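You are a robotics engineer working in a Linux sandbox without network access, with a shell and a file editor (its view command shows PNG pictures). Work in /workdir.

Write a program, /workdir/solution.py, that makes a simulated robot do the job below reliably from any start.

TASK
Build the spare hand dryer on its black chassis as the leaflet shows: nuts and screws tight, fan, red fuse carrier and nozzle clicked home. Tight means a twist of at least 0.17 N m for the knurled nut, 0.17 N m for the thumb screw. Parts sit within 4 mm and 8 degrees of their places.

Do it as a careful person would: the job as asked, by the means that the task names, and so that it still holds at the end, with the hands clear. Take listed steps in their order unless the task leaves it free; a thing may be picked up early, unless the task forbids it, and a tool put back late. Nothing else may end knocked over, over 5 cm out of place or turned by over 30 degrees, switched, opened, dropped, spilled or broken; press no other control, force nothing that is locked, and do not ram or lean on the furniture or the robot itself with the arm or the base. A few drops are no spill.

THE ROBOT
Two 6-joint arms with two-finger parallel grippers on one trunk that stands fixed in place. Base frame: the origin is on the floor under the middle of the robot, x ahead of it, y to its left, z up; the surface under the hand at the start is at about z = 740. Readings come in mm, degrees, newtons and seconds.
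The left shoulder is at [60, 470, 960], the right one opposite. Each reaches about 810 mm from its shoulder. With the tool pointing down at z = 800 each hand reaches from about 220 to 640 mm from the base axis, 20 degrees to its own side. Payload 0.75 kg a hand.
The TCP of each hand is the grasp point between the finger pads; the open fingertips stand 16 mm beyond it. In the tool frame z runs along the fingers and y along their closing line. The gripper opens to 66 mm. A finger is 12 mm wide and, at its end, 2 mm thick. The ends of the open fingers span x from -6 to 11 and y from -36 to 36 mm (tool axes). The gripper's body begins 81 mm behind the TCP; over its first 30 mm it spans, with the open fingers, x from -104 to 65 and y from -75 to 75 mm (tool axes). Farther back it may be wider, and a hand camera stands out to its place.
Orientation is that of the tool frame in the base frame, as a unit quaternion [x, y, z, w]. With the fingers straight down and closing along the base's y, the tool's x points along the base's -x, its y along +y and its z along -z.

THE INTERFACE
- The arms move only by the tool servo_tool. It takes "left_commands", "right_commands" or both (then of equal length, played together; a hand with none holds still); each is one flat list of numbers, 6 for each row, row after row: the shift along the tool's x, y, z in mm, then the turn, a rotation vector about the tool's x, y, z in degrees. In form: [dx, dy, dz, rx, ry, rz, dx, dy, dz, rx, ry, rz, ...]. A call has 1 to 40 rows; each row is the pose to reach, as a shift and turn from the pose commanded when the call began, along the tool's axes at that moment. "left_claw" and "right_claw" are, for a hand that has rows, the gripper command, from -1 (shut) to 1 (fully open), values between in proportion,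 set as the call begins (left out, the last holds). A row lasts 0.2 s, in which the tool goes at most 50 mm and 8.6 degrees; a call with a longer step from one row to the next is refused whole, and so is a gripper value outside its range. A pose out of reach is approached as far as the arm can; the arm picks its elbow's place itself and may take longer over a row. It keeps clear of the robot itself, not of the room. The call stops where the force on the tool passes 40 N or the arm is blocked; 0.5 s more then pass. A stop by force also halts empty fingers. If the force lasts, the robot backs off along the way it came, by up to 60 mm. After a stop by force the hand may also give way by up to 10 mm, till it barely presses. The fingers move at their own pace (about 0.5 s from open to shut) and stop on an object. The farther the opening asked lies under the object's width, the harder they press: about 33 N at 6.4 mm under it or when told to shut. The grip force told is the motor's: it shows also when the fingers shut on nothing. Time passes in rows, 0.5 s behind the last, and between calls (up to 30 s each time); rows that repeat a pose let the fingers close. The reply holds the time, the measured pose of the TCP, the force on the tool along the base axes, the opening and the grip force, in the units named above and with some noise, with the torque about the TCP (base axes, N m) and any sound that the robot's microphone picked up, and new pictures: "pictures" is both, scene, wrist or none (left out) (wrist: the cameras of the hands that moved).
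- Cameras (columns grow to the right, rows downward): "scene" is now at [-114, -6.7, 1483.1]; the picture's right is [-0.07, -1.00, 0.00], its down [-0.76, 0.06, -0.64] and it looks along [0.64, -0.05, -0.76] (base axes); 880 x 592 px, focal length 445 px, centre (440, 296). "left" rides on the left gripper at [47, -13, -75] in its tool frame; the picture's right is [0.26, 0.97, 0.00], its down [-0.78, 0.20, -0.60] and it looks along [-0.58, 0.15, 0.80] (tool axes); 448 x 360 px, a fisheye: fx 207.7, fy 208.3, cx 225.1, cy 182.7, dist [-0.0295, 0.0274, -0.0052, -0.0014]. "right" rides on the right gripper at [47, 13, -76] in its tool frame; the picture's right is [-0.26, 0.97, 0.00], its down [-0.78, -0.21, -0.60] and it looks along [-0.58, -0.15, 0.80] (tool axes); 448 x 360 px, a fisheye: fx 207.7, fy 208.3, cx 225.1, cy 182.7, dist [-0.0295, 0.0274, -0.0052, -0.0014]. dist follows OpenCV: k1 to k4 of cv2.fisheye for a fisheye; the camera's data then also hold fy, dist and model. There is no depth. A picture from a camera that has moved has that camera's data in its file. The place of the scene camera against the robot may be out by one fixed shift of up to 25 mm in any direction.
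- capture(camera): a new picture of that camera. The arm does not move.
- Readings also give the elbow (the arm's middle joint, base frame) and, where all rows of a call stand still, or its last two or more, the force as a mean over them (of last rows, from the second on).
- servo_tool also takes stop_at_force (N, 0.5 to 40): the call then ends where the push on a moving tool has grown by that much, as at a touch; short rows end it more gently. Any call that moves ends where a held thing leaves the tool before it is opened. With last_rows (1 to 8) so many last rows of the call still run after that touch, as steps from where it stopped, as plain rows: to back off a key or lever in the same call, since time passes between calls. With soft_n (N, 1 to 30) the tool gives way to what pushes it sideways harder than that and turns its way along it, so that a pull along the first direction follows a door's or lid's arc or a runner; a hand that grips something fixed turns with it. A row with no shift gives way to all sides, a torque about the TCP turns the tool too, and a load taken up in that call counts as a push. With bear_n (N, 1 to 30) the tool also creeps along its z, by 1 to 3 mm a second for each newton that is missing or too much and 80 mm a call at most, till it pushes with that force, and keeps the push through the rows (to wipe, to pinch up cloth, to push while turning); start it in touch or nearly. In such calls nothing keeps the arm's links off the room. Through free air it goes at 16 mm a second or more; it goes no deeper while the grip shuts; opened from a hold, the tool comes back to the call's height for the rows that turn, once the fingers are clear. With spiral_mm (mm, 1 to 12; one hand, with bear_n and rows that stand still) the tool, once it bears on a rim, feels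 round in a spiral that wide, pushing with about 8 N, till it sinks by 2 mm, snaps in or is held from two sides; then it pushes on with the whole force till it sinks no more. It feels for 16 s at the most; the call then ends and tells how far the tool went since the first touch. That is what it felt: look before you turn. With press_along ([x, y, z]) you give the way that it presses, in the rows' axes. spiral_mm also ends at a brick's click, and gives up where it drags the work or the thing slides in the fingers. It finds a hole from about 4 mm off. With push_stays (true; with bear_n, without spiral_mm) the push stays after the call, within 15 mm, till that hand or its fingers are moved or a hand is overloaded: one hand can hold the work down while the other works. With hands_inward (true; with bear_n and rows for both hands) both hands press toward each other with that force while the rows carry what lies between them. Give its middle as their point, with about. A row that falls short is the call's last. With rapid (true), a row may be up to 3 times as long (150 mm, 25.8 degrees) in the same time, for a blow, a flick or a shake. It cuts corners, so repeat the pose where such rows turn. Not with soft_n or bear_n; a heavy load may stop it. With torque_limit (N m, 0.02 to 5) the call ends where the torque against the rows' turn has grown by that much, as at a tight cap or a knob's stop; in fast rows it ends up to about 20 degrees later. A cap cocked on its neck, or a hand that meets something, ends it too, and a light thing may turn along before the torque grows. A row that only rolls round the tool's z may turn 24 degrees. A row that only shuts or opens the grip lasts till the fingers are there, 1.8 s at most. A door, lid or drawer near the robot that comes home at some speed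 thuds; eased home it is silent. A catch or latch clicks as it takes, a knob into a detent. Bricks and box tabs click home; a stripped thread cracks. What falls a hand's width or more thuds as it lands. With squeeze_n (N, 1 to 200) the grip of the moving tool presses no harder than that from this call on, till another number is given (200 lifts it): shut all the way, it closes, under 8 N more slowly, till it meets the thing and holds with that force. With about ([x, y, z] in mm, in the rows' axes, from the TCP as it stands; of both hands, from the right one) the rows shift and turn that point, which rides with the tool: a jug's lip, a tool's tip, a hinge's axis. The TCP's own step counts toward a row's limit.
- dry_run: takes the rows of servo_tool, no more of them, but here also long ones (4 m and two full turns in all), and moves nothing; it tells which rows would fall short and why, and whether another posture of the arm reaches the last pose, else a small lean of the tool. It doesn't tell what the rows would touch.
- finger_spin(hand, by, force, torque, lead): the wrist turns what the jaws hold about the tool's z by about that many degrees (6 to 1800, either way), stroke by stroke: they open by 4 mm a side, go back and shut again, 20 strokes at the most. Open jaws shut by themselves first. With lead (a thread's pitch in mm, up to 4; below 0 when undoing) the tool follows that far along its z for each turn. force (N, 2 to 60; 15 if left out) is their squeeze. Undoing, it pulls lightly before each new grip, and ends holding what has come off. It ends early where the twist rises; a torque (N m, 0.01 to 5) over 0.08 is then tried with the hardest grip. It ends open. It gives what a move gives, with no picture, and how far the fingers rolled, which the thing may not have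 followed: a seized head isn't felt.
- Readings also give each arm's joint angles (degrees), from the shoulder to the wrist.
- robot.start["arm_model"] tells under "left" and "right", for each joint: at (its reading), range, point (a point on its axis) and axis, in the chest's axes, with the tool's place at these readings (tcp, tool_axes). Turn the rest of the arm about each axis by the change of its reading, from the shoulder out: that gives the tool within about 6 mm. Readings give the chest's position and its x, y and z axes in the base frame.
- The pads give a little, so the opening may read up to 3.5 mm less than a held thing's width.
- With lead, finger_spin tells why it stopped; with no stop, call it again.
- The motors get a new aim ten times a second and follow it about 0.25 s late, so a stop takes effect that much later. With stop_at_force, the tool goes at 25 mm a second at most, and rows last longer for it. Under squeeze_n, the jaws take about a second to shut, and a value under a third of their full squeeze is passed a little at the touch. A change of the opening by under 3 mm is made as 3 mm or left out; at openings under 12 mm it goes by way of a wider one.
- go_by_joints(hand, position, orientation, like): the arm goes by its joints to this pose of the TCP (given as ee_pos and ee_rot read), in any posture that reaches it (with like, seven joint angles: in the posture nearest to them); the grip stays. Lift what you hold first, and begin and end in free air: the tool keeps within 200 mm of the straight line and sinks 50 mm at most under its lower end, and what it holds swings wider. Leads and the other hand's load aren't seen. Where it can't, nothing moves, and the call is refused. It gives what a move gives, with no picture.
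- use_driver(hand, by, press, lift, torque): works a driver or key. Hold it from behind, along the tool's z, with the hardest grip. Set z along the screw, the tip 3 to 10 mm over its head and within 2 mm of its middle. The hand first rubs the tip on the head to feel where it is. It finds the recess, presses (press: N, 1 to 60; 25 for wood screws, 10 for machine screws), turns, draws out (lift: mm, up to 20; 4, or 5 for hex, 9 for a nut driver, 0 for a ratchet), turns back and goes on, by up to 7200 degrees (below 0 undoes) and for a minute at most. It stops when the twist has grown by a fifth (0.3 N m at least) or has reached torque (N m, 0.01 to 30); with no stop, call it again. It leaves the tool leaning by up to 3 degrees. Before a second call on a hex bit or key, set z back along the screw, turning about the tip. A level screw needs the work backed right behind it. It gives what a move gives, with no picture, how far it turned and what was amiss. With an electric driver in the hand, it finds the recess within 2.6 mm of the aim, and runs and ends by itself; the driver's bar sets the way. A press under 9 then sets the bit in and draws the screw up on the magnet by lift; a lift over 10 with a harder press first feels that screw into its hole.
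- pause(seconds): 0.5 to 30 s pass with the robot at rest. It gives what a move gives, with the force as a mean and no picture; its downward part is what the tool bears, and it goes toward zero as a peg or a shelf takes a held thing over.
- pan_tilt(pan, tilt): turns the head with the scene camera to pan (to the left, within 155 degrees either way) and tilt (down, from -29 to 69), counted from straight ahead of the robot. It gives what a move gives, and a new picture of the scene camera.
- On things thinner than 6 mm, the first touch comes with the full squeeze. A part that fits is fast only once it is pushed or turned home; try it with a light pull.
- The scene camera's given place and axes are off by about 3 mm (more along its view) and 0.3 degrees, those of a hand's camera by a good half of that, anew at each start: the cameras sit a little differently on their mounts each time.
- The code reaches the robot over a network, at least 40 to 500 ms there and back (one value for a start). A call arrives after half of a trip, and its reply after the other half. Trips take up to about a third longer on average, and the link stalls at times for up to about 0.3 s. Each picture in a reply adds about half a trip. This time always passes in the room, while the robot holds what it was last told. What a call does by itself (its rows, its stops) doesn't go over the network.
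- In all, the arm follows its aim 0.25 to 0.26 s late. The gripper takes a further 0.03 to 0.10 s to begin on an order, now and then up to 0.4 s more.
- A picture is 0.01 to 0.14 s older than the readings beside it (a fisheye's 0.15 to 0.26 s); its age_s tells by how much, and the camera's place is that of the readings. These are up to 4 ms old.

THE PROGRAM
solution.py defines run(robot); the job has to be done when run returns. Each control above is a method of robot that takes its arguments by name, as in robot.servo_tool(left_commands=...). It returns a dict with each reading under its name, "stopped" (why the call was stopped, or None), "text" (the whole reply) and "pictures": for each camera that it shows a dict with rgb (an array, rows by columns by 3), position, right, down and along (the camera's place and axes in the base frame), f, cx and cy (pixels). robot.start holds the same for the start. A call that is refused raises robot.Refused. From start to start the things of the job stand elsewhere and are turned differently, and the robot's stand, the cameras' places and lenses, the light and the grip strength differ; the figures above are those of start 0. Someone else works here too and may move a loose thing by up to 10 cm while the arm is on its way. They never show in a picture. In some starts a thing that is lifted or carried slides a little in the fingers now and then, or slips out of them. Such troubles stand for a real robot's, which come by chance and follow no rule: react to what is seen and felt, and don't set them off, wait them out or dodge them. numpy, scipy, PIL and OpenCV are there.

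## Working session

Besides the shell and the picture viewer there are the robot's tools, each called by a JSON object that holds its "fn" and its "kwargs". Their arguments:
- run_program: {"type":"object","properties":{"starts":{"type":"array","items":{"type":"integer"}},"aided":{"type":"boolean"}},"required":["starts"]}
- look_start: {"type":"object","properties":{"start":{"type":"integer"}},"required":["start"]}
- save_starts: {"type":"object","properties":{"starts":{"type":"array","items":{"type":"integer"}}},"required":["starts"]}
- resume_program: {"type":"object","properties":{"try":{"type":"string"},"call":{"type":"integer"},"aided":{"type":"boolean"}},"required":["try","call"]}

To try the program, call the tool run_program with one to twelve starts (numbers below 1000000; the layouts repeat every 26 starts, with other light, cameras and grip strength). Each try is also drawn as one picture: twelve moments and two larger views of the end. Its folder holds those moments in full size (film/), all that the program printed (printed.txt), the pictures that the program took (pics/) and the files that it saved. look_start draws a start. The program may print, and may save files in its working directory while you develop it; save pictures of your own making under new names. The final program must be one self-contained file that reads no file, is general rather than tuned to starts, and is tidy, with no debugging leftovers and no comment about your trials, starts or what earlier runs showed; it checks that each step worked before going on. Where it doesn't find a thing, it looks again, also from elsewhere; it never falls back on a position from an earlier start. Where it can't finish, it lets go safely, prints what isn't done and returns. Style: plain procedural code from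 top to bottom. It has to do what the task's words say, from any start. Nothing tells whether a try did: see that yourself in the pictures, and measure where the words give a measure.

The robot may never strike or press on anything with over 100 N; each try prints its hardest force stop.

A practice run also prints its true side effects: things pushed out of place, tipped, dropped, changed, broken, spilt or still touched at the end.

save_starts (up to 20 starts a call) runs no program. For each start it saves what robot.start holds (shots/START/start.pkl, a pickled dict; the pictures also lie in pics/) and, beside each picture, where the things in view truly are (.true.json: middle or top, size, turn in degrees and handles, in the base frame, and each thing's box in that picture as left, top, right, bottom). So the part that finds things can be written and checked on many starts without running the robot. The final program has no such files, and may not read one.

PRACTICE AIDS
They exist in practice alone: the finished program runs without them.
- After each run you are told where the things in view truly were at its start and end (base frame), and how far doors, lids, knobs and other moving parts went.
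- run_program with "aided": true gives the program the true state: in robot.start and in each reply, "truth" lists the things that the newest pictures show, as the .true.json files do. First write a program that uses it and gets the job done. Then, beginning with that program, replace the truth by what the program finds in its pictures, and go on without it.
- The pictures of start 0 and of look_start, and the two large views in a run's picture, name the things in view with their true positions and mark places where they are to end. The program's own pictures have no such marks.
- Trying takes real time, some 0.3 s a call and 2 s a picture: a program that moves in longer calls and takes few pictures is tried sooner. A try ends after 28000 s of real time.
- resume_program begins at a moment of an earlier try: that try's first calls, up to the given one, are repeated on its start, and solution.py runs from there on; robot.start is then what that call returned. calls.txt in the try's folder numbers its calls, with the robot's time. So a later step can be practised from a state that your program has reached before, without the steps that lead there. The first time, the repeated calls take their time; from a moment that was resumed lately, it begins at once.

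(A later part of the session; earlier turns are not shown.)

```bash
cd /workdir; ls; wc -l src/*; ls runs | tail -20; cat dev/y7.py; cat dev/harness.py
```

```text
ck
dev
pics
runs
shots
solution.py
src
src_042
src_046
start0
    79 src/10_geometry.py
   113 src/20_shapes.py
    87 src/30_models.py
   218 src/40_vision.py
   201 src/50_arms.py
    69 src/55_kinds.py
   126 src/60_room.py
   176 src/70_looking.py
   216 src/75_finding.py
   112 src/80_planning.py
   236 src/85_handling.py
   123 src/86_room.py
   198 src/87_fastening.py
   155 src/90_steps.py
  2109 total
046_start219
046_start221
046_start224
046_start228
046_start229
046_start230
046_start231
046_start233
047_start237
047_start240
047_start242
047_start247
047_start248
047_start251
047_start253
047_start254
047_start255
047_start256
047_start258
047_start259
LIMIT[0]=2.9*3600; ATTEMPTS=6

# ---- development harness
import pickle, time, traceback, sys, os, resource
np.set_printoptions(precision=2, suppress=True, linewidth=170)
T0 = time.time(); LIMIT = [3.2 * 3600]; COUNT = [0]; TRUTH = [None]
class Abort(BaseException): pass
def put(name, thing):
    with open(name + '.stream', 'ab') as f: pickle.dump(thing, f)
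def stream(path):
    with open(path, 'rb') as f:
        while True:
            try: yield pickle.load(f)
            except EOFError: return
_print = print
def print(*a, **k):
    with open('debug.txt', 'a') as f: _print('%4d' % COUNT[0], *a, file=f)
def tell(*a): _print(*a); print(*a)
def snapshot():
    ps = [dict(p, kind=p['kind']['name'], flaws=None, twists=list(p['twists'])) for p in PARTS]
    arms = {n: dict(a, held=None if a['held'] is None else [p is a['held'] for p in PARTS].index(True), sightings=[]) for n, a in ARMS.items()}
    return dict(parts=ps, arms=arms, state={k: v for k, v in STATE.items() if k not in ('robot', 'reading', 'scene')}, n=COUNT[0])
_call = call
def call(control, **kw):
    t = time.time()
    put('snaps', snapshot())
    if t - T0 > LIMIT[0]: raise Abort()
    r = _call(control, **kw); COUNT[0] += 1
    put('log', (control, kw, {k: v for k, v in r.items() if k not in ('pictures',)}, time.time() - t, COUNT[0]))
    if r.get('truth'): TRUTH[0] = r['truth']
    if r.get('stopped'): print('STOPPED', r['stopped'])
    if r.get('heard'): print('HEARD', r['heard'])
    for k in r:
        if 'out of reach' in k: print('SHORT', r[k])
    return r
def keep(view, **extra):
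    put('views', dict({k: v for k, v in view.items() if k not in ('tone', 'grain', 'hues', 'rgb', 'clear')}, rgb=view['rgb'].astype('u1'),
        clear=np.packbits(view['clear'] > .5), call=COUNT[0], truth=TRUTH[0], parts=[(p['kind']['name'], p['pose']) for p in PARTS], **extra))
def checkpoint(name):
    print('@', name, 'clock %.0f' % STATE['reading']['clock'], 'real %.0f' % (time.time() - T0), 'cpu %.0f' % time.process_time(),
          'rss', resource.getrusage(resource.RUSAGE_SELF).ru_maxrss // 1024)
def restore(robot, name, n):
    path = '/workdir/runs/%s/snaps' % name
    c = pickle.load(open(path + '.pkl', 'rb'))[n] if os.path.exists(path + '.pkl') else [s for s in stream(path + '.stream') if s['n'] == n][-1]
    PARTS[:] = [dict(dict(dict(turns=0, twists=[], placed=p['home']), **p), kind=KINDS[p['kind']], flaws=KINDS[p['kind']]['flaws'].copy()) for p in c['parts']]
    ARMS.update({k: dict(dict(exact=True, taken=None), **dict(a, held=None if a['held'] is None else PARTS[a['held']])) for k, a in c['arms'].items()})
    STATE.update(c['state'], robot=robot, reading=robot.start); COUNT[0] = n
def compare():
    ts = TRUTH[0] or []; board = [t for t in ts if 'board' in t['name'] and 'sensor' not in t['name']]
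    if not board: return
    o = np.array([board[0]['centre'][0] + 35, board[0]['centre'][1], 749.0]) - PARTS[0]['pose'][:3, 3]; bad = []
    for p in PARTS[1:]:
        c = [t for t in ts if t['name'].endswith(p['kind']['name'])]
        if c and p['pose'] is not None:
            m = middle_of(p['kind'], p['pose']); t = min(c, key=lambda t: norm(t['centre'] - o - m)); d = t['centre'] - o - m
            if norm(d) > 3.5: bad.append('%s%s %s tilt %s' % (p['kind']['name'], '*' * p['home'], d.round(), t['tilt']))
    if bad: print('TRUTH', '; '.join(bad))
_snap, _scene_view, _watch, _take_stock, _persist, _run = snap, scene_view, watch, take_stock, persist, run
def snap(arm):
    v = _snap(arm); f = sys._getframe(1)
    keep(v, tag=(f.f_back if f.f_code.co_name == 'look' else f).f_code.co_name, held=arm['held'] and arm['held']['kind']['name'], hold=arm.get('hold')); return v
def scene_view():
    v = _scene_view(); keep(v, tag='scene'); STATE['truth'] = TRUTH[0]
    if STATE['scene'] is None and len(PARTS) > 1 and PARTS[1]['pose'] is not None: STATE['scene'] = v['tone']
    return v
def watch(*a):
    _watch(*a); TRUTH[0] = STATE.pop('truth', None); compare()
def take_stock():
    checkpoint('calibrated'); _take_stock(); checkpoint('stock')
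def persist(task, *a):
    if task is not install: return _persist(task, *a)
    step = a[0]
    try: _persist(task, step)
    except Exception as e:
        print('FAILED', step['name'], e)
        if not isinstance(e, Trouble): print(traceback.format_exc())
        try:
            free_hands()
        except Exception: print(traceback.format_exc())
        if step['name'] in ('cover', 'motor', 'motor mount'): raise Abort()
    checkpoint(step['name'])
def guarded(f, *a):
    try: f(*a)
    except Abort: print('ABORTED')
    except Exception: print(traceback.format_exc())
    put('snaps', snapshot()); checkpoint('end'); _print('real %.0f' % (time.time() - T0))
def run(robot): guarded(_run, robot)
```

```bash
cd /workdir; cat src/85_handling.py
```

```text
# ---------------------------------------------------------------- seeing things again, close to the hand

def best_fit(form, seeds, views, spread, expected):
    """The best of the fits from several seeds, and how well it suits the views."""
    found = []
    for seed in seeds:
        pose, _, matched, length = fit(form, seed, views, spread, (6, 4, 3, 2, 2), expected)
        score = suits(form, pose, views)[0][0] + matched - 0.4 * length
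        found.append((score, score / (length + 60), pose))
    return max(found, key=lambda entry: entry[0])[:0:-1]


def seen_again(view, part, pose, reach=6):
    """Where a view shows a part that should be at about this pose, and how well. Only large things
    tell their height in a single view."""
    form, view = part['kind']['form'], dict(view, blockers=blockers(part))
    spread = np.diag(np.square([reach / 2, reach / 2, 0.15, 0.3, 0.3, reach / 2]))
    if part['kind']['radius'] > 100:
        spread += spread_seen(view, pose)
    turned = [nudge(pose, np.r_[0, 0, 0, 0, 0, angle]) for angle in np.arange(-(reach // 6), reach // 6 + 1) * 2]
    return best_fit(form, [pose] + slide(form, turned, [view], reach, reach / 8)[:1 + reach // 12], [view], spread, pose)


def move_work(part, seen):
    """Slides the chassis, with all that is on it, so that this part of it is where it was seen."""
    motion = nudge(part['pose'], gap(part['pose'], seen) * (1, 1, 0, 0, 0, 1)) @ inv(part['pose'])
    for other in PARTS:
        if other['placed']:
            other['pose'] = motion @ other['pose']


def glimpse(view, base, reach):
    """Where the view shows this part of the work, if it does; the work is then taken to stand there."""
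    seen, _ = seen_again(view, base, base['pose'], reach)
    matched, length = fit(base['kind']['form'], seen, [dict(view, blockers=blockers(base))], JITTER, [2])[2:]
    print('   sight', base['kind']['name'], gap(base['pose'], seen), round(matched / length, 2), round(length))
    if matched > 0.35 * length:
        move_work(base, seen)
        return seen


def sight(view, base):
    for reach in (6, 20):
        seen = glimpse(view, base, reach)
        if seen is not None:
            return seen
    raise Trouble('the %s does not show' % base['kind']['name'])


def find_work():
    """Sees from two sides where the work stands after it may have been pushed."""
    base, views = work(), []
    for _ in range(2):
        views.append(look(middle_of(base['kind'], base['pose']), 125 + base['kind']['radius'], views, lift=25, skip=base))
        glimpse(views[-1], base, 40)


def feel_load(arm, view, looseness):
    """Mends the hold by where the view shows the part between the fingers; by much only if it has clearly slid."""
    form, tool = arm['held']['kind']['form'], view['tool']
    pads, pose = tool @ shift(*PAD), tool @ arm['hold']
    carry = lever(pads[:3, 3] - pose[:3, 3]) @ np.kron(np.eye(2), tool[:3, :3])
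    firm, loose = [carry @ np.diag(np.square(spread)) @ carry.T
                   for spread in (looseness * np.array([1, 0.3, 0.5, 1, 3, 1.5]), [5, 0.4, 4, 2, 12, 5])]
    slips = products(shift(*grid([-5, 0, 5], [0], [-4, 0, 4]).T), turn('y', [-14, 0, 14]))
    slips = np.vstack([slips, turn('z', [-12, -6, 6, 12])])
    seen, quality = best_fit(form, [pose], [view], firm, pose)
    slid, slid_quality = best_fit(form, pads @ slips @ inv(pads) @ pose, [view], loose, pose)
    print('   hold', untwist(inv(pads) @ seen @ inv(pose) @ pads), round(quality, 2), opening_of(arm), untwist(inv(pads) @ slid @ inv(pose) @ pads).round(1), round(slid_quality, 2))
    if slid_quality > max(1.25 * quality + 0.2, 0.3):
        seen = slid
    arm['hold'], arm['held']['pose'] = inv(tool) @ seen, seen


# ---------------------------------------------------------------- taking and putting down

def opening_of(arm):
    return float(reading(arm, 'opening'))


def load_pose(arm):
    return tool_pose(arm) @ arm['hold']


def has_hold(arm, width):
    return -6 < opening_of(arm) - width < 4


def check_grip(arm):
    if not has_hold(arm, arm['width']):
        raise Trouble('the %s is not in the fingers' % arm['held']['kind']['name'])


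def way_out(tool, distance):
    """The shift upward, square to the closing line, by which the fingers leave or meet a part."""
    return shift(*distance * unit((0, 0, 1) - tool[2, 1] * tool[:3, 1]))


def pick(arm, part, grip, pose):
    """Takes the part, which should be at this pose, with this grip; another time, others are preferred."""
    kind = part['kind']
    part['flaws'][:, grip] += 10
    part['flaws'][list(ARMS).index(arm['name'])] += 8
    grip, width = kind['grips'][grip], kind['widths'][grip]
    tool = pose @ grip
    above = max(28, apply(pose, kind['form']['corners'])[:, 2].max() - apply(tool, PAD)[0, 2] + 16)
    use(arm)
    travel(arm, solve(arm, way_out(tool, above) @ tool), opening=opening_for(width))
    seen, quality = seen_again(snap(arm), part, pose)
    print('   seen', gap(pose, seen), round(quality, 2))
    if quality < 0.3:
        raise Trouble('the %s is not where it was' % kind['name'])
    tool = seen @ grip
    settle(arm, way_out(tool, above - 8) @ tool, 2.0)
    move(arm, way_out(tool, 2) @ tool, 10)
    settle(arm, tool, 1.2)
    print('   at', gap(tool @ shift(*PAD), tool_pose(arm) @ shift(*PAD)))
    stay(arm, opening=0)
    hold = inv(tool_pose(arm)) @ seen
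    arm.update(held=part, width=width, taken=tool, hold=shift(y=-apply(hold @ grip, PAD)[0, 1]) @ hold)
    check_grip(arm)
    move(arm, way_out(tool, 20) @ tool, 10)
    part['placed'] = False
    check_grip(arm)
    feel_load(arm, snap(arm), 1)


def let_go(arm):
    """Opens the fingers and takes them up off the part."""
    part, pose = arm['held'], load_pose(arm)
    move(arm, tool_pose(arm), free=False)
    part['pose'], arm['held'] = pose, None
    stay(arm, opening=opening_for(arm['width']))
    move(arm, shift(z=25) @ tool_pose(arm), 10)


def carry_over(arm, goal, height):
    """Carries the load to so far above a goal, and looks at it there."""
    tool = shift(z=height) @ goal @ inv(arm['hold'])
    if leeway(solve(arm, tool)) < -4.5:
        raise Trouble('the arm does not reach with the %s held so' % arm['held']['kind']['name'])
    travel(arm, solve(arm, tool))
    check_grip(arm)
    view = snap(arm)
    feel_load(arm, view, 0.4)
    return view


def lower(arm, goal, overdrive=2.0):
    """Lowers the load to a goal on which it is to rest. Returns how far above it that ends."""
    for height in (3, -overdrive):
        if gap(goal, load_pose(arm))[2] > height + 2:
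            move(arm, shift(z=height) @ goal @ inv(arm['hold']), 5, free=False)
    print('   lowered', gap(goal, load_pose(arm)), reading(arm, 'wrist_force'))
    return gap(goal, load_pose(arm))[2]


def set_down(arm, goal):
    carry_over(arm, goal, 12)
    settle(arm, shift(z=5) @ goal @ inv(arm['hold']), 2.0)
    lower(arm, goal, 1.5)
    part = arm['held']
    let_go(arm)
    part['pose'] = nudge(goal, gap(goal, part['pose']) * (1, 1, 0, 0, 0, 1))


def put_back(arm):
    """Sets the load down at a free spot that suits the grip; failing that, where it was taken."""
    part = arm['held']
    poses, risks = stages(part)
    poses, risks = products(poses, part['kind']['spins']), np.repeat(risks, len(part['kind']['spins']))
    costs = risks + tool_costs(arm, poses @ inv(arm['hold']), opening_for(arm['width']), (relief(3, part), relief(9, part)), 8)
    if costs.min(initial=NEVER) < 70:
        set_down(arm, poses[costs.argmin()])
    else:
        travel(arm, solve(arm, shift(z=12) @ arm['taken']))
        move(arm, shift(z=1) @ arm['taken'], 5, free=False)
        let_go(arm)


def free_hands():
    """After trouble: puts a load down, or lets go of it if it has reached its seat, and opens the fingers."""
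    for arm in ARMS.values():
        part = arm['held']
        if part is None:
            if opening_of(arm) > 1.5 and reading(arm, 'grip_force') > 2:
                stay(arm, opening=opening_of(arm) + 10)
        elif part['placed']:
            let_go(arm)
        elif has_hold(arm, arm['width']):
            put_back(arm)
        else:
            if opening_of(arm) > 1.5 and norm(gap(arm['taken'], tool_pose(arm))[:3]) > 35:
                travel(arm, solve(arm, shift(z=20) @ arm['taken']))
            let_go(arm)
            part['pose'] = shift(*middle_of(part['kind'], part['pose'])[:2])


def outward(arm, point):
    return unit((point + STATE['origin'][:3, 3] - arm['shoulder']) * (1, 1, 0))


def take_thread(arm):
    """Gives a screw a little turn, and tries by a light pull whether its thread has caught."""
    tool, axis = tool_pose(arm), load_pose(arm)[:3, 3]
    tools = products(shift(*axis), turn('z', [-6, -12, -18]), shift(*-axis), tool)
    arm['held']['placed'] = True
    glide(arm, [(solve(arm, shift(z=-3) @ tools), 6)], free=False)
    low = load_pose(arm)[2, 3]
    move(arm, shift(z=4.5) @ tools[-1], 4, free=False)
    print('   thread', round(low - axis[2], 1), round(load_pose(arm)[2, 3] - low, 1), reading(arm, 'wrist_force')[2])
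    caught = bool(load_pose(arm)[2, 3] - low < 2 and reading(arm, 'wrist_force')[2] < -5)
    arm['held'].update(placed=caught, home=caught)
    return caught


def land(arm, goal, mouth, offsets):
    """Lands the load lightly on the mouth of its seat, so far above the goal, once for each offset
    from the middle, till it sinks in."""
    out = outward(arm, goal[:3, 3])
    aim = np.r_[-1.2 * out, 0, 0, 0]
    for x, y in offsets:
        tool = nudge(goal, aim + (x, y, 0, 0, 0, 0)) @ inv(arm['hold'])
        below = max(mouth + 2 - gap(goal, load_pose(arm))[2], 0)
        up = solve(arm, np.array([shift(z=below) @ tool_pose(arm), shift(z=mouth + 5) @ tool]))
        down = solve(arm, shift(z=np.linspace(mouth + 5, mouth - 6, 4)) @ tool)
        glide(arm, [(up, 6), (down, 4)], free=False)
        check_grip(arm)
        miss = gap(goal, load_pose(arm))
        print('   land', miss - (0, 0, mouth, 0, 0, 0), reading(arm, 'wrist_force')[2])
        if miss[2] < mouth - 2 and (arm['held']['kind']['form'] is not SCREW or take_thread(arm)):
            return True
        aim += 0.4 * (np.r_[0.7 * out + (x, y, 0), 0, 0, 0] - miss) * (1, 1, 0, 0, 0, 1)
    return False
```

```bash
cd /workdir; cat src/87_fastening.py src/86_room.py
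```

```text
# ---------------------------------------------------------------- clicking parts home

STIFFNESS = np.array([48, 275, 240, 30, 180, 15])   # of the joints, N m a radian
TIP_CORNERS = np.array([(-1.0, 0, 15), (8.9, 0, 15)])


def best_pressing(point):
    """The arm and the tool pose that set a corner of the shut fingertips on a point, and that corner."""
    maps, best = (relief(3), relief(9)), (NEVER, None, None, None)
    tools = products(ROUND, turn('y', np.arange(135, 226, 5)))
    corners = TIP_CORNERS[apply(tools, TIP_CORNERS)[..., 2].argmin(1)]
    tools = shift(*point) @ tools @ shift(*-corners.T)
    for arm in ARMS.values():
        costs = tool_costs(arm, shift(z=6) @ tools, 0, maps) + 0.5 * abs(solve(arm, tools)[:, 3])
        if costs.min() < best[0]:
            best = costs.min(), arm, tools[costs.argmin()], corners[costs.argmin()]
    if best[1] is None:
        raise Trouble('no hand can press there')
    return best[1:]


def lean_for(arm, point):
    """How far each joint's command must lead for a point of the tool to press straight down with a newton."""
    heights = apply(tool_pose(arm, joints(arm) + np.r_[np.zeros((1, 6)), 0.01 * np.eye(6)]), point)[:, 0, 2]
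    return np.degrees(np.degrees(heights[0] - heights[1:]) / 10 / STIFFNESS)


def press(arm, point, depth):
    """Presses a point of the tool straight down, ever harder, till there is a click or the point gives way."""
    command, lean, start = arm['command'], lean_for(arm, point), tool_pose(arm) @ shift(*point)
    for force in range(5, 40, 5):
        send(arm, command + np.linspace(force - 4, force, 4)[:, None] * lean)
        moved = gap(start, tool_pose(arm) @ shift(*point))
        print('   press', force, moved[:3], reading(arm, 'wrist_force'))
        if STATE['clicked'] or norm(moved[:2]) > 6 or moved[2] < -depth - 4:
            break


def click(part, step):
    """Presses on the middle of a part with the fingertips, unless it has clicked already."""
    if not STATE['clicked']:
        arm, tool, corner = best_pressing(apply(part['pose'], (0, 0, step['top']))[0])
        use(arm)
        travel(arm, solve(arm, shift(z=22) @ tool), opening=40)
        seen, quality = seen_again(snap(arm), part, part['pose'])
        if quality < 0.3:
            raise Trouble('the %s is not where it was' % step['name'])
        tool = shift(*gap(part['pose'], seen)[:2]) @ tool
        stay(arm, opening=0)
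        settle(arm, shift(z=6) @ tool, 1.5)
        move(arm, shift(z=-3) @ tool, 4, free=False)
        press(arm, corner, step['rest'])
        move(arm, tool_pose(arm), free=False)
        move(arm, shift(z=25) @ tool_pose(arm), 10)
    if not STATE['clicked']:
        raise Trouble('the %s has not clicked' % step['name'])
    part['pose'] = seat_of(step)


# ---------------------------------------------------------------- tightening nuts and screws

STEP = 5
SPINS = turn('z', -np.arange(0, 720, STEP))
SHORT_STROKE = 8
PITCH = 1.0
TIGHT = 0.17
FIRM = 0.08
# Turns from where a thread catches: the strokes go gingerly from the first of these on, the part sits
# at the second, and by the third the fingers have slipped on it for more than a whole turn.
NEARLY_DOWN, DOWN, OVERRUN = 5.4, 6.2, 7.4


def best_stroke(part, step):
    """The best clockwise sweep round an upright part: the arm, its first grip in the part's frame, and the spins."""
    maps, best = (relief(3, part), relief(7, part)), (-NEVER / 2, None, None, SPINS[:0])
    height, width = apply(part['kind']['grips'][0], PAD)[0, 2], part['kind']['widths'][0]
    for arm in ARMS.values():
        for pitch in range(-50, 51, 5):
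            grips = SPINS @ shift(z=height) @ turn('y', 180 + pitch) @ shift(*-PAD)
            tools = shift(*seat_of(step)[:3, 3]) @ grips
            costs = tool_costs(arm, tools, width + 10, maps)
            costs[1:] += NEVER * (abs(np.diff(solve(arm, tools), axis=0)).max(1) > 3 * STEP)
            for count in range(5, 38):
                worth = 80 * np.log(count) - np.lib.stride_tricks.sliding_window_view(costs, count).max(1)
                if worth.max() > best[0]:
                    best = worth.max(), arm, grips[worth.argmax()], SPINS[:count]
    return best[1:]


def sweep(arm, tools, **options):
    """Goes through the tool poses. Returns the anticlockwise torque on the hand about the upright through
    its pads, the joints' friction included."""
    glide(arm, [(solve(arm, tools), 20)], **options)
    return (reading(arm, 'ft_torque') - np.cross(tool_pose(arm)[:3, :3] @ PAD / 1000, reading(arm, 'wrist_force')))[2]


def feel_friction(arm, part, turning, leg_steps):
    """Cuts the stroke into legs, and goes through it twice with open fingers to feel the joints' friction in each."""
    count, tools = len(turning['spins']) - 1, part['pose'] @ turning['spins'] @ turning['grip']
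    turning['legs'] = np.array_split(np.arange(1, count + 1), -(-count // leg_steps))
    turning['idle'] = [[] for _ in turning['legs']]
    settle(arm, tools[0], 1.8)
    for _ in range(2):
        for leg, idle in zip(turning['legs'], turning['idle']):
            idle.append(sweep(arm, tools[leg]))
        sweep(arm, tools[::-1])


def stroke(arm, part, turning):
    """Turns the part through the legs of a stroke and comes back. The fingers take a fresh grip after a leg in which
    they may have slipped or the pads wandered, and the pivot is moved to where they wander least."""
    width, gripped_at = part['kind']['widths'][0], None
    for leg, idle in zip(turning['legs'], turning['idle']):
        if gripped_at is None:
            gripped_at = leg[0] - 1
            tools = part['pose'] @ shift(*turning['pivot']) @ SPINS @ shift(*-turning['pivot']) @ turning['grip']
            settle(arm, tools[gripped_at], 1.8)
        part['turns'] += len(leg) * STEP / 360
        pressed = shift(z=-1 if part['turns'] < 3 else 0) @ tools[leg]
        felt = sweep(arm, pressed, free=False, wait=2 * (gripped_at == leg[0] - 1), opening=0)
        if not has_hold(arm, width):
            raise Trouble('the fingers missed the %s' % part['kind']['name'])
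        twist_felt = felt - np.percentile(idle[-12:], 70)
        wander = gap(tools[leg[-1]] @ shift(*PAD), tool_pose(arm) @ shift(*PAD))[:3] * (1, 1, 0)
        print('   leg', leg[-1], round(part['turns'], 2), round(felt, 2), round(twist_felt, 2), wander[:2].round(1))
        if part['turns'] > NEARLY_DOWN:
            part['twists'].append(twist_felt)
        else:
            idle.append(felt)
        fresh = twist_felt >= FIRM or norm(wander) > 3 or part['turns'] > DOWN
        if fresh or leg is turning['legs'][-1]:
            chord = (EYE - SPINS[leg[-1] - gripped_at])[:3, :3]
            turning['pivot'] = np.clip(turning['pivot'] + 0.6 * wander @ chord / (chord[0] @ chord[0] + 0.3), -6, 6)
            gripped_at = None
        if is_tight(part) or leg is turning['legs'][-1]:
            break
        if fresh:
            stay(arm, opening=width + 10)
    sweep(arm, tools[leg[-1]::-1], wait=2, opening=width + 10)


def is_tight(part):
    """Whether enough of the last grips have met a firm twist. It takes more of them if none read as tight,
    for the twist eases before it can be read."""
    firm = [felt for felt in part['twists'][-20:] if felt >= FIRM]
    return part['turns'] > OVERRUN or part['turns'] > DOWN and len(firm) >= (7 if max(firm, default=0) >= TIGHT else 13)


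def on_thread(arm, part, step):
    """Looks from where the hand is at a nut or screw, at about the height that its turns give, and mends its place."""
    view, height = snap(arm), seat_of(step)[2, 3] + max(step['rest'] - PITCH * part['turns'], 0)
    expected = shift(*part['pose'][:2, 3], height)
    seen, quality = seen_again(view, part, expected, 10)
    if quality < SURE:
        raise Trouble('the %s does not show on its thread' % step['name'])
    seen = fit(part['kind']['form'], seen, [view], [3, 3, 2, 0.3, 0.3, 1], (3, 2, 2, 2), expected)[0]
    print('   thread', round(part['turns'], 2), gap(expected, seen)[:3], gap(seat_of(step), seen)[:3], round(quality, 2))
    part['pose'] = shift(*seen[:3, 3])


def turn_down(part, step):
    """Turns a nut or screw down, stroke by stroke, and on with the hardest grip till it is tight."""
    if len(best_stroke(part, step)[2]) < SHORT_STROKE:
        make_room(part, seat_of(step), lambda: len(best_stroke(part, step)[2]) < SHORT_STROKE)
    arm, grip, spins = best_stroke(part, step)
    if arm is None:
        raise Trouble('no hand can turn the %s' % step['name'])
    print('   turning', arm['name'], len(spins), angle_between(grip[:3, 2], (0, 0, -1)).round())
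    turning = dict(grip=grip, spins=spins, pivot=np.zeros(3))
    part['pose'] = shift(*seat_of(step)[:3, 3])
    use(arm)
    travel(arm, solve(arm, shift(z=step['rest'] + 20) @ part['pose'] @ grip), opening=part['kind']['widths'][0] + 10)
    leg_steps, look_at = None, 0
    while not is_tight(part):
        if part['turns'] >= look_at:
            on_thread(arm, part, step)
            look_at = part['turns'] + (0.2 if part['turns'] > DOWN else 0.4)
        wanted = 4 if part['turns'] + len(spins) * STEP / 360 > NEARLY_DOWN + 0.3 else 9
        if leg_steps != wanted:
            leg_steps = wanted
            feel_friction(arm, part, turning, leg_steps)
        stroke(arm, part, turning)
    move(arm, shift(z=25) @ tool_pose(arm), 10)
    print('   twists', np.round(part['twists'][-24:], 2), round(part['turns'], 2))


def tighten(part, step):
    """Tightens a nut or screw, and sees that it has gone down."""
    if not is_tight(part):
        turn_down(part, step)
    pose = seen_at_seat(part, step, 0)
    if not is_seated(part, pose, seat_of(step), 0):
        caught = gap(seat_of(step), pose)[2] < step['rest'] - 1
        part.update(pose=pose, turns=NEARLY_DOWN if caught else 0, twists=[], home=caught)
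        raise Trouble('the %s has not gone down its thread' % step['name'])
    part['pose'] = seat_of(step)


# ---------------------------------------------------------------- making room for the hands

# The ways to drag the chassis: by which post, and by what offset. How it then turns goes by the radius of its friction.
DRAGS = [((*post, 83), distance * way) for distance in (22, 36, 48) for way in ROUND[::2, :3, 0] for post in POSTS]
FRICTION_RADIUS = 140


def dragged(post, offset):
    """The pose of the chassis after a post is dragged by an offset."""
    pose = named('chassis')[0]['pose']
    reach = pose[:3, :3] @ post * (1, 1, 0)
    around = np.cross((0, 0, 1), reach)
    spin = around @ offset / (FRICTION_RADIUS ** 2 + reach @ reach)
    return nudge(pose, np.r_[offset - spin * around, 0, 0, np.degrees(spin)])


def supposing(pose, question):
    """The answer to a question if the chassis were at this pose."""
    chassis = named('chassis')[0]
    was = chassis['pose']
    move_work(chassis, pose)
    answer = question()
    move_work(chassis, was)
    return answer


def best_drag(post, offset):
    """The cost, the arm and the tool's first pose for a drag; the chassis must stay near its place and push nothing."""
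    end = dragged(post, offset)
    loose = [part for part in PARTS if not part['home'] and part['pose'] is not None]
    if work()['kind']['form'] is COVER or norm(end[:2, 3]) > 44 or any(
            (abs(apply(inv(end) @ part['pose'], part['kind']['points'])[:, :2]) < (106, 91)).all(1).any() for part in loose):
        return NEVER, None, None
    tools = products(named('chassis')[0]['pose'], shift(*post), ROUND, turn('y', np.arange(135, 226, 5)), shift(*-PAD))

    def costs_at(way):
        maps = relief(3), relief(9)
        return [tool_costs(arm, shift(*way + (0, 0, 14)) @ tools, 26, maps) for arm in ARMS.values()]

    costs = np.maximum(costs_at(0 * offset), supposing(end, lambda: costs_at(offset)))
    side, tool = np.unravel_index(costs.argmin(), costs.shape)
    return costs.min(), list(ARMS.values())[side], tools[tool]


def drag(post, offset):
    """Takes the chassis by a post and drags it; the command leads ever more, till the hand has got there."""
    _, arm, tool = best_drag(post, offset)
    if arm is None:
        raise Trouble('no hand can drag the chassis')
    chassis = named('chassis')[0]
    grip = inv(chassis['pose']) @ tool
    use(arm)
    travel(arm, solve(arm, shift(z=30) @ tool), opening=26)
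    tool = sight(snap(arm), chassis) @ grip
    settle(arm, shift(z=18) @ tool, 1.5)
    move(arm, tool, 6)
    stay(arm, opening=0)
    if not has_hold(arm, 12):
        raise Trouble('the fingers missed the post')
    start = tool_pose(arm)
    try:
        for _ in range(6):
            lack = solve(arm, shift(*offset) @ start) - joints(arm)
            send(arm, np.linspace(arm['command'], arm['command'] + 0.7 * lack, 9)[1:])
            print('   drag', gap(shift(*offset) @ start, tool_pose(arm)), reading(arm, 'wrist_force'))
            if norm(gap(shift(*offset) @ start, tool_pose(arm))[:2]) < 5:
                break
        move(arm, tool_pose(arm), free=False)
    finally:
        move_work(chassis, dragged(post, gap(start @ shift(*PAD), tool_pose(arm) @ shift(*PAD))[:3] * (1, 1, 0)))
    stay(arm, opening=26)
    move(arm, shift(z=30) @ tool_pose(arm), 10)
    find_work()


def put_aside(part, shunned):
    cost, arm, grip, start, end, _ = plan(part, shunned=shunned)
    print('  aside', part['kind']['name'], round(cost))
    if cost >= NEVER:
        raise Trouble('the %s cannot be put aside' % part['kind']['name'])
    pick(arm, part, grip, start)
    set_down(arm, end)


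def in_the_way(others, is_blocked):
    """Those of the other parts that must go for a block to end; None if that is of no help."""
    poses, culprits = [other['pose'] for other in others], []
    for other in others:
        other['pose'] = None
    hopeless = is_blocked()
    for other, pose in zip(others, poses):
        other['pose'] = pose
        if not hopeless and is_blocked():
            other['pose'] = None
            culprits.append(other)
    for other, pose in zip(others, poses):
        other['pose'] = pose
    return None if hopeless else culprits


def make_room(part, seat, is_blocked):
    """Puts aside what keeps the hands from a part or its seat, and drags the chassis if need be. Returns whether it could."""
    places = [part['pose'][:3, 3], seat[:3, 3]]
    others = [other for other in PARTS if not other['home'] and other is not part and other['flaws'].size
              and min(norm(other['pose'][:3, 3] - place) for place in places) < 220 + other['kind']['radius']]
    culprits, chosen = in_the_way(others, is_blocked), None
    for post, offset in DRAGS if culprits is None else []:
        def stays_blocked():
            return best_drag(post, offset)[0] >= NEVER or any(supposing(dragged(post, share * offset), is_blocked) for share in (1, 0.8))

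        found = in_the_way(others, stays_blocked)
        if found is not None and (chosen is None or len(found) < len(culprits)):
            culprits, chosen = found, (post, offset)
        if culprits == []:
            break
    print('  room', chosen, culprits and [other['kind']['name'] for other in culprits])
    for other in culprits or []:
        put_aside(other, places)
    if chosen:
        drag(*chosen)
    return culprits is not None
```

```bash
cd /workdir; cat src/90_steps.py src/50_arms.py
```

```text
# ---------------------------------------------------------------- the leaflet's steps

def make_step(name, base, seat, mouth, rest=0.0, fasten=None, top=None):
    """The seat is the part's pose in its base's frame. Coming down, the part meets the mouth of the seat so far
    above that, and stays at rest till it is fastened. A click takes a press on its top."""
    return dict(name=name, base=base, seat=seat, mouth=mouth, rest=rest, fasten=fasten, top=top)


STEPS = [*[make_step('motor mount', 'chassis', shift(*stud, 16), 26) for stud in STUDS],
         make_step('motor', 'chassis', shift(46, 0, 28) @ turn('z', 90), 14),
         *[make_step('knurled nut', 'chassis', shift(*stud, 31.2), 10.3, 6.3, tighten) for stud in STUDS],
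         make_step('fan wheel', 'chassis', shift(46, 0, 64), 13.5, 1.5, click, 15.7),
         make_step('air filter', 'chassis', shift(-28.2, -66, 4), 12),
         make_step('heater cassette', 'chassis', shift(-32.2, 0, 4) @ turn('z', 90), 12),
         make_step('fuse carrier', 'chassis', shift(-68.2, 60, 5) @ turn('z', 90), 11, 7, click, 27.8),
         make_step('capacitor', 'chassis', shift(-14.2, 62, 4), 12),
         make_step('sensor board', 'chassis', shift(-76.2, 0, 4) @ turn('z', 90), 12),
         make_step('cover', 'chassis', shift(z=3), 13),
         *[make_step('thumb screw', 'cover', shift(*post, 82.7), 9, 5.6, tighten) for post in POSTS],
         make_step('nozzle', 'cover', shift(-36, 0, 92) @ turn('z', 90), 15, 5.5, click, 26)]
ATTEMPTS = 10
# Where to land a part, from the seat's middle: there first, then in widening rings.
LANDINGS = [[(0, 0)] * 4] + [radius * ROUND[first::4, :2, 0] for radius, first in [(0.8, 0), (0.8, 2), (1.7, 1), (2.5, 3)]]


def seat_of(step):
    return named(step['base'])[0]['pose'] @ step['seat']


def fetch(part, step):
    """Takes the part in a grip that suits its seat, over stages if need be. Returns the arm and
    the look-alike of the seat to bring it to."""
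    for _ in range(6):
        cost, arm, grip, start, end, is_seat = plan(part, seat_of(step))
        if cost < NEVER:
            print('  plan', round(cost), arm['name'], is_seat, angle_between((end @ part['kind']['grips'][grip])[:3, 2], (0, 0, -1)).round())
            pick(arm, part, grip, start)
            if is_seat:
                return arm, inv(seat_of(step)) @ end
            set_down(arm, end)
        elif not make_room(part, seat_of(step), lambda: plan(part, seat_of(step))[0] >= NEVER):
            break
    raise Trouble('no hand can bring the %s to its place' % step['name'])


def insert(part, step):
    """Brings a part to its seat and leaves it there. The fuse carrier tips easily, so it is pressed while still held."""
    arm, alike = fetch(part, step)
    base, STATE['clicked'] = named(step['base'])[0], False
    for offsets in LANDINGS:
        view = carry_over(arm, seat_of(step) @ alike, step['mouth'] + 10)
        goal = (base['pose'] if step['name'] == 'cover' else sight(view, base)) @ step['seat'] @ alike
        settle(arm, shift(z=step['mouth'] + 8) @ goal @ inv(arm['hold']), 2.0)
        if land(arm, goal, step['mouth'], offsets):
            part['placed'] = True
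            if not part['home']:
                lower(arm, shift(z=step['rest']) @ goal)
            if part['kind']['form'] is FUSE:
                press(arm, PAD, step['rest'] - 2)
            let_go(arm)
            return
    raise Trouble('the %s does not go into its place' % step['name'])


def is_seated(part, pose, seat, rest):
    """Whether a part at this pose is in its seat, or straight over it by no more than rest."""
    off, angle = misfit(part['kind'], pose, shift(z=np.clip(gap(seat, pose)[2], 0, rest)) @ seat)
    return off < 3 and angle < 5


def seen_at_seat(part, step, rest):
    """How the part lies at its seat, by two views, or by more if it does not look seated."""
    kind, base, pose, views = part['kind'], named(step['base'])[0], part['pose'], []
    for count in range(4):
        view = look(middle_of(kind, seat_of(step)), 125 + 1.3 * kind['radius'], views, 0.15, 12 + kind['radius'] / 8, part)
        if step['name'] != 'cover':
            seen = sight(view, base)
            view['pose'] = base['pose'] @ inv(seen) @ view['pose']
        views.append(dict(view, blockers=blockers(part)))
        if count:
            seeds = products(shift(z=np.linspace(0, step['mouth'], 5)), seat_of(step), turn('z', [0, -8, 8]))
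            pose, quality = best_fit(kind['form'], [pose, *seeds], views, [2, 2, 6, 4, 4, 6], None)
            print('   seat', gap(seat_of(step), pose), round(quality, 2))
            if quality > 0.3 and is_seated(part, pose, seat_of(step), rest):
                return pose
    if quality < SURE:
        part['placed'] = part['home']
        raise Trouble('the %s does not show in its place' % step['name'])
    return pose


def check_seat(part, step):
    """Sees whether the part is in its seat or rests over it. A nut that has dropped past its thread is upside down."""
    pose = seen_at_seat(part, step, step['rest'])
    part.update(pose=pose, home=is_seated(part, pose, seat_of(step), step['rest']))
    if part['kind']['form'] is NUT and is_seated(part, pose, seat_of(step), 0):
        part.update(pose=tidy(part['kind'], pose) @ shift(z=14) @ UPSIDE_DOWN, home=False)


def persist(task, *arguments):
    """Does a task, and after any trouble tries again with the hands free and aside."""
    for attempt in range(ATTEMPTS):
        try:
            if attempt:
                free_hands()
                use(None)
            return task(*arguments)
        except Trouble as trouble:
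            print('Trouble: %s.' % trouble)
    raise Trouble('it does not work')


def install(step):
    """Carries out a step from how things stand."""
    if step['part'] is not None:
        find_work()
    watch(step['part'])
    if step['part'] is None:
        step['part'] = min((part for part in named(step['name']) if not part['home']), key=lambda part: plan(part, seat_of(step))[0])
    part = step['part']
    if part['placed'] and not part['home']:
        check_seat(part, step)
    for _ in range(3):
        if not part['home']:
            insert(part, step)
        if not part['home']:
            check_seat(part, step)
    if not part['home']:
        raise Trouble('the %s does not sit in its place' % step['name'])
    if step['fasten']:
        step['fasten'](part, step)


def run(robot):
    steps = [dict(step, part=None) for step in STEPS]
    try:
        wake(robot)
        persist(find_chassis)
        for arm in ARMS.values():
            persist(calibrate, arm)
        persist(take_stock)
        while steps:
            persist(install, steps[0])
            print('Done: %s.' % steps.pop(0)['name'])
    except Trouble:
        print('Giving up. Not done: %s.' % ', '.join(step['name'] for step in steps))
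    for _ in range(3):
        try:
            free_hands()
            use(None)
            return
        except Trouble as trouble:
            print('Trouble: %s.' % trouble)

# ---------------------------------------------------------------- the arms

# Joints here: waist, shoulder and elbow (both positive downward), forearm roll, wrist bend, tool roll.
UPPER_ARM, FOREARM, HAND_LENGTH = 305.9, 300.0, 199.7
JOINT_ZERO = np.array([0, 78.77, 11.22, 0, 0, 0])
JOINT_LOW = np.array([-120, -150, 16, -160, 9, -170])
JOINT_HIGH = np.array([120, -10, 160, 160, 120, 170])
# About how far a joint rests beyond its command, and how far either way of that its friction can hold it.
SAG = np.array([0, 1.0, 0.8, 0, 0, 0])
SAG_RANGE = np.array([0.6, 1.4, 1.1, 0.6, 0.6, 0.8])
PLAY = np.array([0.3, 0.82, 0.2, 0.1, 0.1, 0.2])
# The robot's own body, from a shoulder: the front and the top of its platform, and the radius of the arm's base.
PLATFORM_FRONT, PLATFORM_TOP, BASE_RADIUS = 115, -125, 105
HAND_OUTLINE = np.vstack([surface_points(corners, 60)[::2] for corners in HAND_BODY + fingers(66, [FINGER_TIP])])
WIDEST = 66.0
PAD = np.array([4.0, 0.0, 12.0])

STATE = dict(robot=None, reading=None, origin=EYE, scene=None, clicked=False)
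ARMS = {}
PARTS = []


class Trouble(Exception):
    """A step did not go as it should."""


def call(control, **arguments):
    try:
        reply = getattr(STATE['robot'], control)(**arguments)
    except STATE['robot'].Refused as refusal:
        raise Trouble('the robot refused: %s' % refusal)
    if 'left_ee_pos' in reply:
        STATE['reading'] = reply
    if any(sound in str(reply.get('heard')) for sound in ('snap', 'click')):
        STATE['clicked'] = True
    return reply


def reading(arm, name):
    return np.array(STATE['reading'][arm['name'] + '_' + name], float)


def from_shoulder(q):
    q0, q1, q2, q3, q4, q5 = np.moveaxis(q, -1, 0)
    return (turn('z', q0) @ turn('y', q1) @ shift(UPPER_ARM) @ turn('y', q2) @ shift(FOREARM)
            @ turn('x', q3) @ turn('y', q4) @ turn('x', q5) @ shift(HAND_LENGTH) @ turn('y', 90))


def forward(arm, q):
    """The tool's pose in the base frame as the robot itself reckons it."""
    return shift(*arm['shoulder']) @ from_shoulder(q)


def shoulder_and_elbow(out, up):
    bend = np.arccos(np.clip((out ** 2 + up ** 2 - UPPER_ARM ** 2 - FOREARM ** 2) / (2 * UPPER_ARM * FOREARM), -1, 1))
    rise = np.arctan2(up, out) + np.arctan2(FOREARM * np.sin(bend), UPPER_ARM + FOREARM * np.cos(bend))
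    return np.degrees(-rise), np.degrees(bend)


def backward(arm, poses):
    x, y, z = np.moveaxis(poses[..., :3, 3] - HAND_LENGTH * poses[..., :3, 2] - arm['shoulder'], -1, 0)
    waist = np.degrees(np.arctan2(y, x))
    shoulder, elbow = shoulder_and_elbow(np.hypot(x, y), z)
    wrist = turn('y', -shoulder - elbow) @ turn('z', -waist) @ poses @ turn('y', -90)
    return np.stack([waist, shoulder, elbow, np.degrees(np.arctan2(wrist[..., 1, 0], -wrist[..., 2, 0])),
                     np.degrees(np.arccos(np.clip(wrist[..., 0, 0], -1, 1))),
                     np.degrees(np.arctan2(wrist[..., 0, 1], wrist[..., 0, 2]))], -1)


def jacobian(arm, q):
    """The tool's nudge for a degree of each joint."""
    pose = forward(arm, q)
    return np.array([gap(pose, moved) for moved in forward(arm, q + 0.01 * np.eye(6))]).T * 100


def joints(arm):
    """The measured joints, with the finer reading of the tool's place worked in."""
    q = (reading(arm, 'joint angles')[[0, 1, 3, 4, 5, 6]] - JOINT_ZERO) * arm['signs']
    return q + np.linalg.pinv(jacobian(arm, q)[:3]) @ (reading(arm, 'ee_pos') - forward(arm, q)[:3, 3])


def footing(arm, tuning):
    return shift(*-STATE['origin'][:3, 3]) @ shift(*arm['shoulder']) @ twist(tuning[6:12]) @ shift(*-arm['shoulder'])


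def tool_pose(arm, q=None, tuning=None):
    """Where the tool truly is in the world. The tuning holds the errors of the joints' zeros,
    of the arm's footing and of the camera's mount."""
    tuning = arm['tuning'] if tuning is None else tuning
    return footing(arm, tuning) @ forward(arm, (joints(arm) if q is None else q) + tuning[:6])


def solve(arm, poses):
    return backward(arm, inv(footing(arm, arm['tuning'])) @ poses) - arm['tuning'][:6]


def body_room(q):
    """By how much the hand clears the robot's own body."""
    x, y, z = np.moveaxis(apply(from_shoulder(q), HAND_OUTLINE), -1, 0)
    return np.minimum(np.maximum(x - PLATFORM_FRONT, z - PLATFORM_TOP), np.hypot(x, y) - BASE_RADIUS).min(-1)


def leeway(q):
    """About how many degrees the joints are from the end of a range or from the robot's body; negative out of reach."""
    return np.minimum(np.minimum(q - JOINT_LOW, JOINT_HIGH - q).min(-1), body_room(q) / 3 - 5)


def make_arm(name, start):
    side = 1 if name == 'left' else -1
    arm = dict(name=name, side=side, signs=np.array([-side, 1, 1, -side, 1, -side]), held=None, sightings=[], exact=False,
               shoulder=np.array(start['chest position']).round() + (60, 470 * side, 0), tuning=np.zeros(18),
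               sag=SAG)
    arm['mount'] = inv(forward(arm, joints(arm))) @ camera_pose(start['pictures'][name])
    arm['command'] = joints(arm) - arm['sag']
    return arm


def send(arm, commands, opening=None, **options):
    """Plays joint commands, one a row, and keeps track of the last command."""
    if opening is not None:
        options[arm['name'] + '_claw'] = float(np.clip(2 * opening / WIDEST - 1, -1, 1))
    for first in range(0, len(commands), 40):
        batch = np.array(commands[first:first + 40])
        rows = untwist(inv(forward(arm, arm['command'])) @ forward(arm, batch))
        reply = call('servo_tool', **{arm['name'] + '_commands': rows.ravel().tolist()}, **options)
        if reply['stopped'] or any('out of reach' in key for key in reply):
            arm.update(command=joints(arm) - arm['sag'], exact=False)
            raise Trouble('the %s arm was %s' % (arm['name'], reply['stopped'] or 'short of its goal'))
        arm['command'] = batch[-1]
    return reply


def stay(arm, rows=1, opening=None, **options):
    return send(arm, [arm['command']] * rows, opening, **options)


def paced(arm, path, pace):
    """Cuts a joint path into rows of at most pace mm or degrees, with a soft start and end."""
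    steps = np.linspace(0, len(path) - 1, 8 * len(path))
    path = np.column_stack([np.interp(steps, np.arange(len(path)), column) for column in np.transpose(path)])
    poses = forward(arm, path)
    moves = untwist(inv(poses[:-1]) @ poses[1:])
    efforts = [norm(moves[:, :3], axis=1) / pace, norm(moves[:, 3:], axis=1) / min(pace, 7.5), abs(np.diff(path, axis=0)).max(1) / 12]
    effort = np.r_[0, np.cumsum(np.max(efforts, 0) + 1e-9)]
    count = int(effort[-1] + 3)
    speeds = np.minimum(np.minimum(np.arange(1, count + 1) / 2, np.arange(count, 0, -1) / 3), 1)
    marks = np.cumsum(speeds) / speeds.sum() * effort[-1]
    return np.column_stack([np.interp(marks, effort, column) for column in path.T])


def glide(arm, legs, free=True, wait=0, **options):
    """Takes the joints along paths, each at its pace, after waiting so many rows. Each joint sags and sticks,
    so its command leads it by its play; in free air the sag is learnt anew from where the joint comes to rest."""
    start = joints(arm)
    lead = np.clip(arm['command'] + arm['sag'] - start, -PLAY, PLAY)
    commands, last = [arm['command']] * (1 + wait), start
    for path, pace in legs:
        if len(legs) > 1 and abs(path - last).max() < 0.05:
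            continue
        for q in paced(arm, np.vstack([last, path]), pace):
            lead = np.clip(lead + (q - last) * 20, -PLAY, PLAY)
            commands += in_rows(arm, commands[-1], q + lead - arm['sag'])
            last = q
        commands.append(commands[-1])
    send(arm, commands[1:] or commands, **options)
    if free:
        end = joints(arm)
        driven = (abs(lead) > 0.99 * PLAY) & (abs(end - start) > 0.06)
        trust = np.clip(abs(end - start).max() / 8, 0.5, 1)
        sag = arm['sag'] + driven * trust * (end + lead - arm['command'] - arm['sag'])
        arm['sag'] = np.clip(sag, SAG - SAG_RANGE, SAG + SAG_RANGE)


def in_rows(arm, command, following):
    """A step from one command to the next, in as many rows as it takes."""
    step = untwist(inv(forward(arm, command)) @ forward(arm, following))
    return list(np.linspace(command, following, int(max(norm(step[:3]) / 48, norm(step[3:]) / 8.4)) + 2)[1:])


def straight(arm, goal):
    """The joint path that takes the tool to the goal along a line."""
    start = tool_pose(arm)
    whole = gap(start, goal)
    count = int(norm(whole[:3]) / 8 + norm(whole[3:]) / 4) + 1
    return solve(arm, np.array([nudge(start, whole * (k + 1) / count) for k in range(count)]))


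def move(arm, goal, pace=25.0, **options):
    path = straight(arm, goal)
    if leeway(path).min() < -4.5:
        raise Trouble('the arm does not reach')
    glide(arm, [(path, pace)], **options)


def settle(arm, goal, within):
    """Brings the pads to where they are in the goal pose."""
    for _ in range(4):
        if norm(gap(tool_pose(arm) @ shift(*PAD), goal @ shift(*PAD)) * (1, 1, 0.7, 0.6, 0.6, 0.6)) < within:
            break
        move(arm, goal)
```

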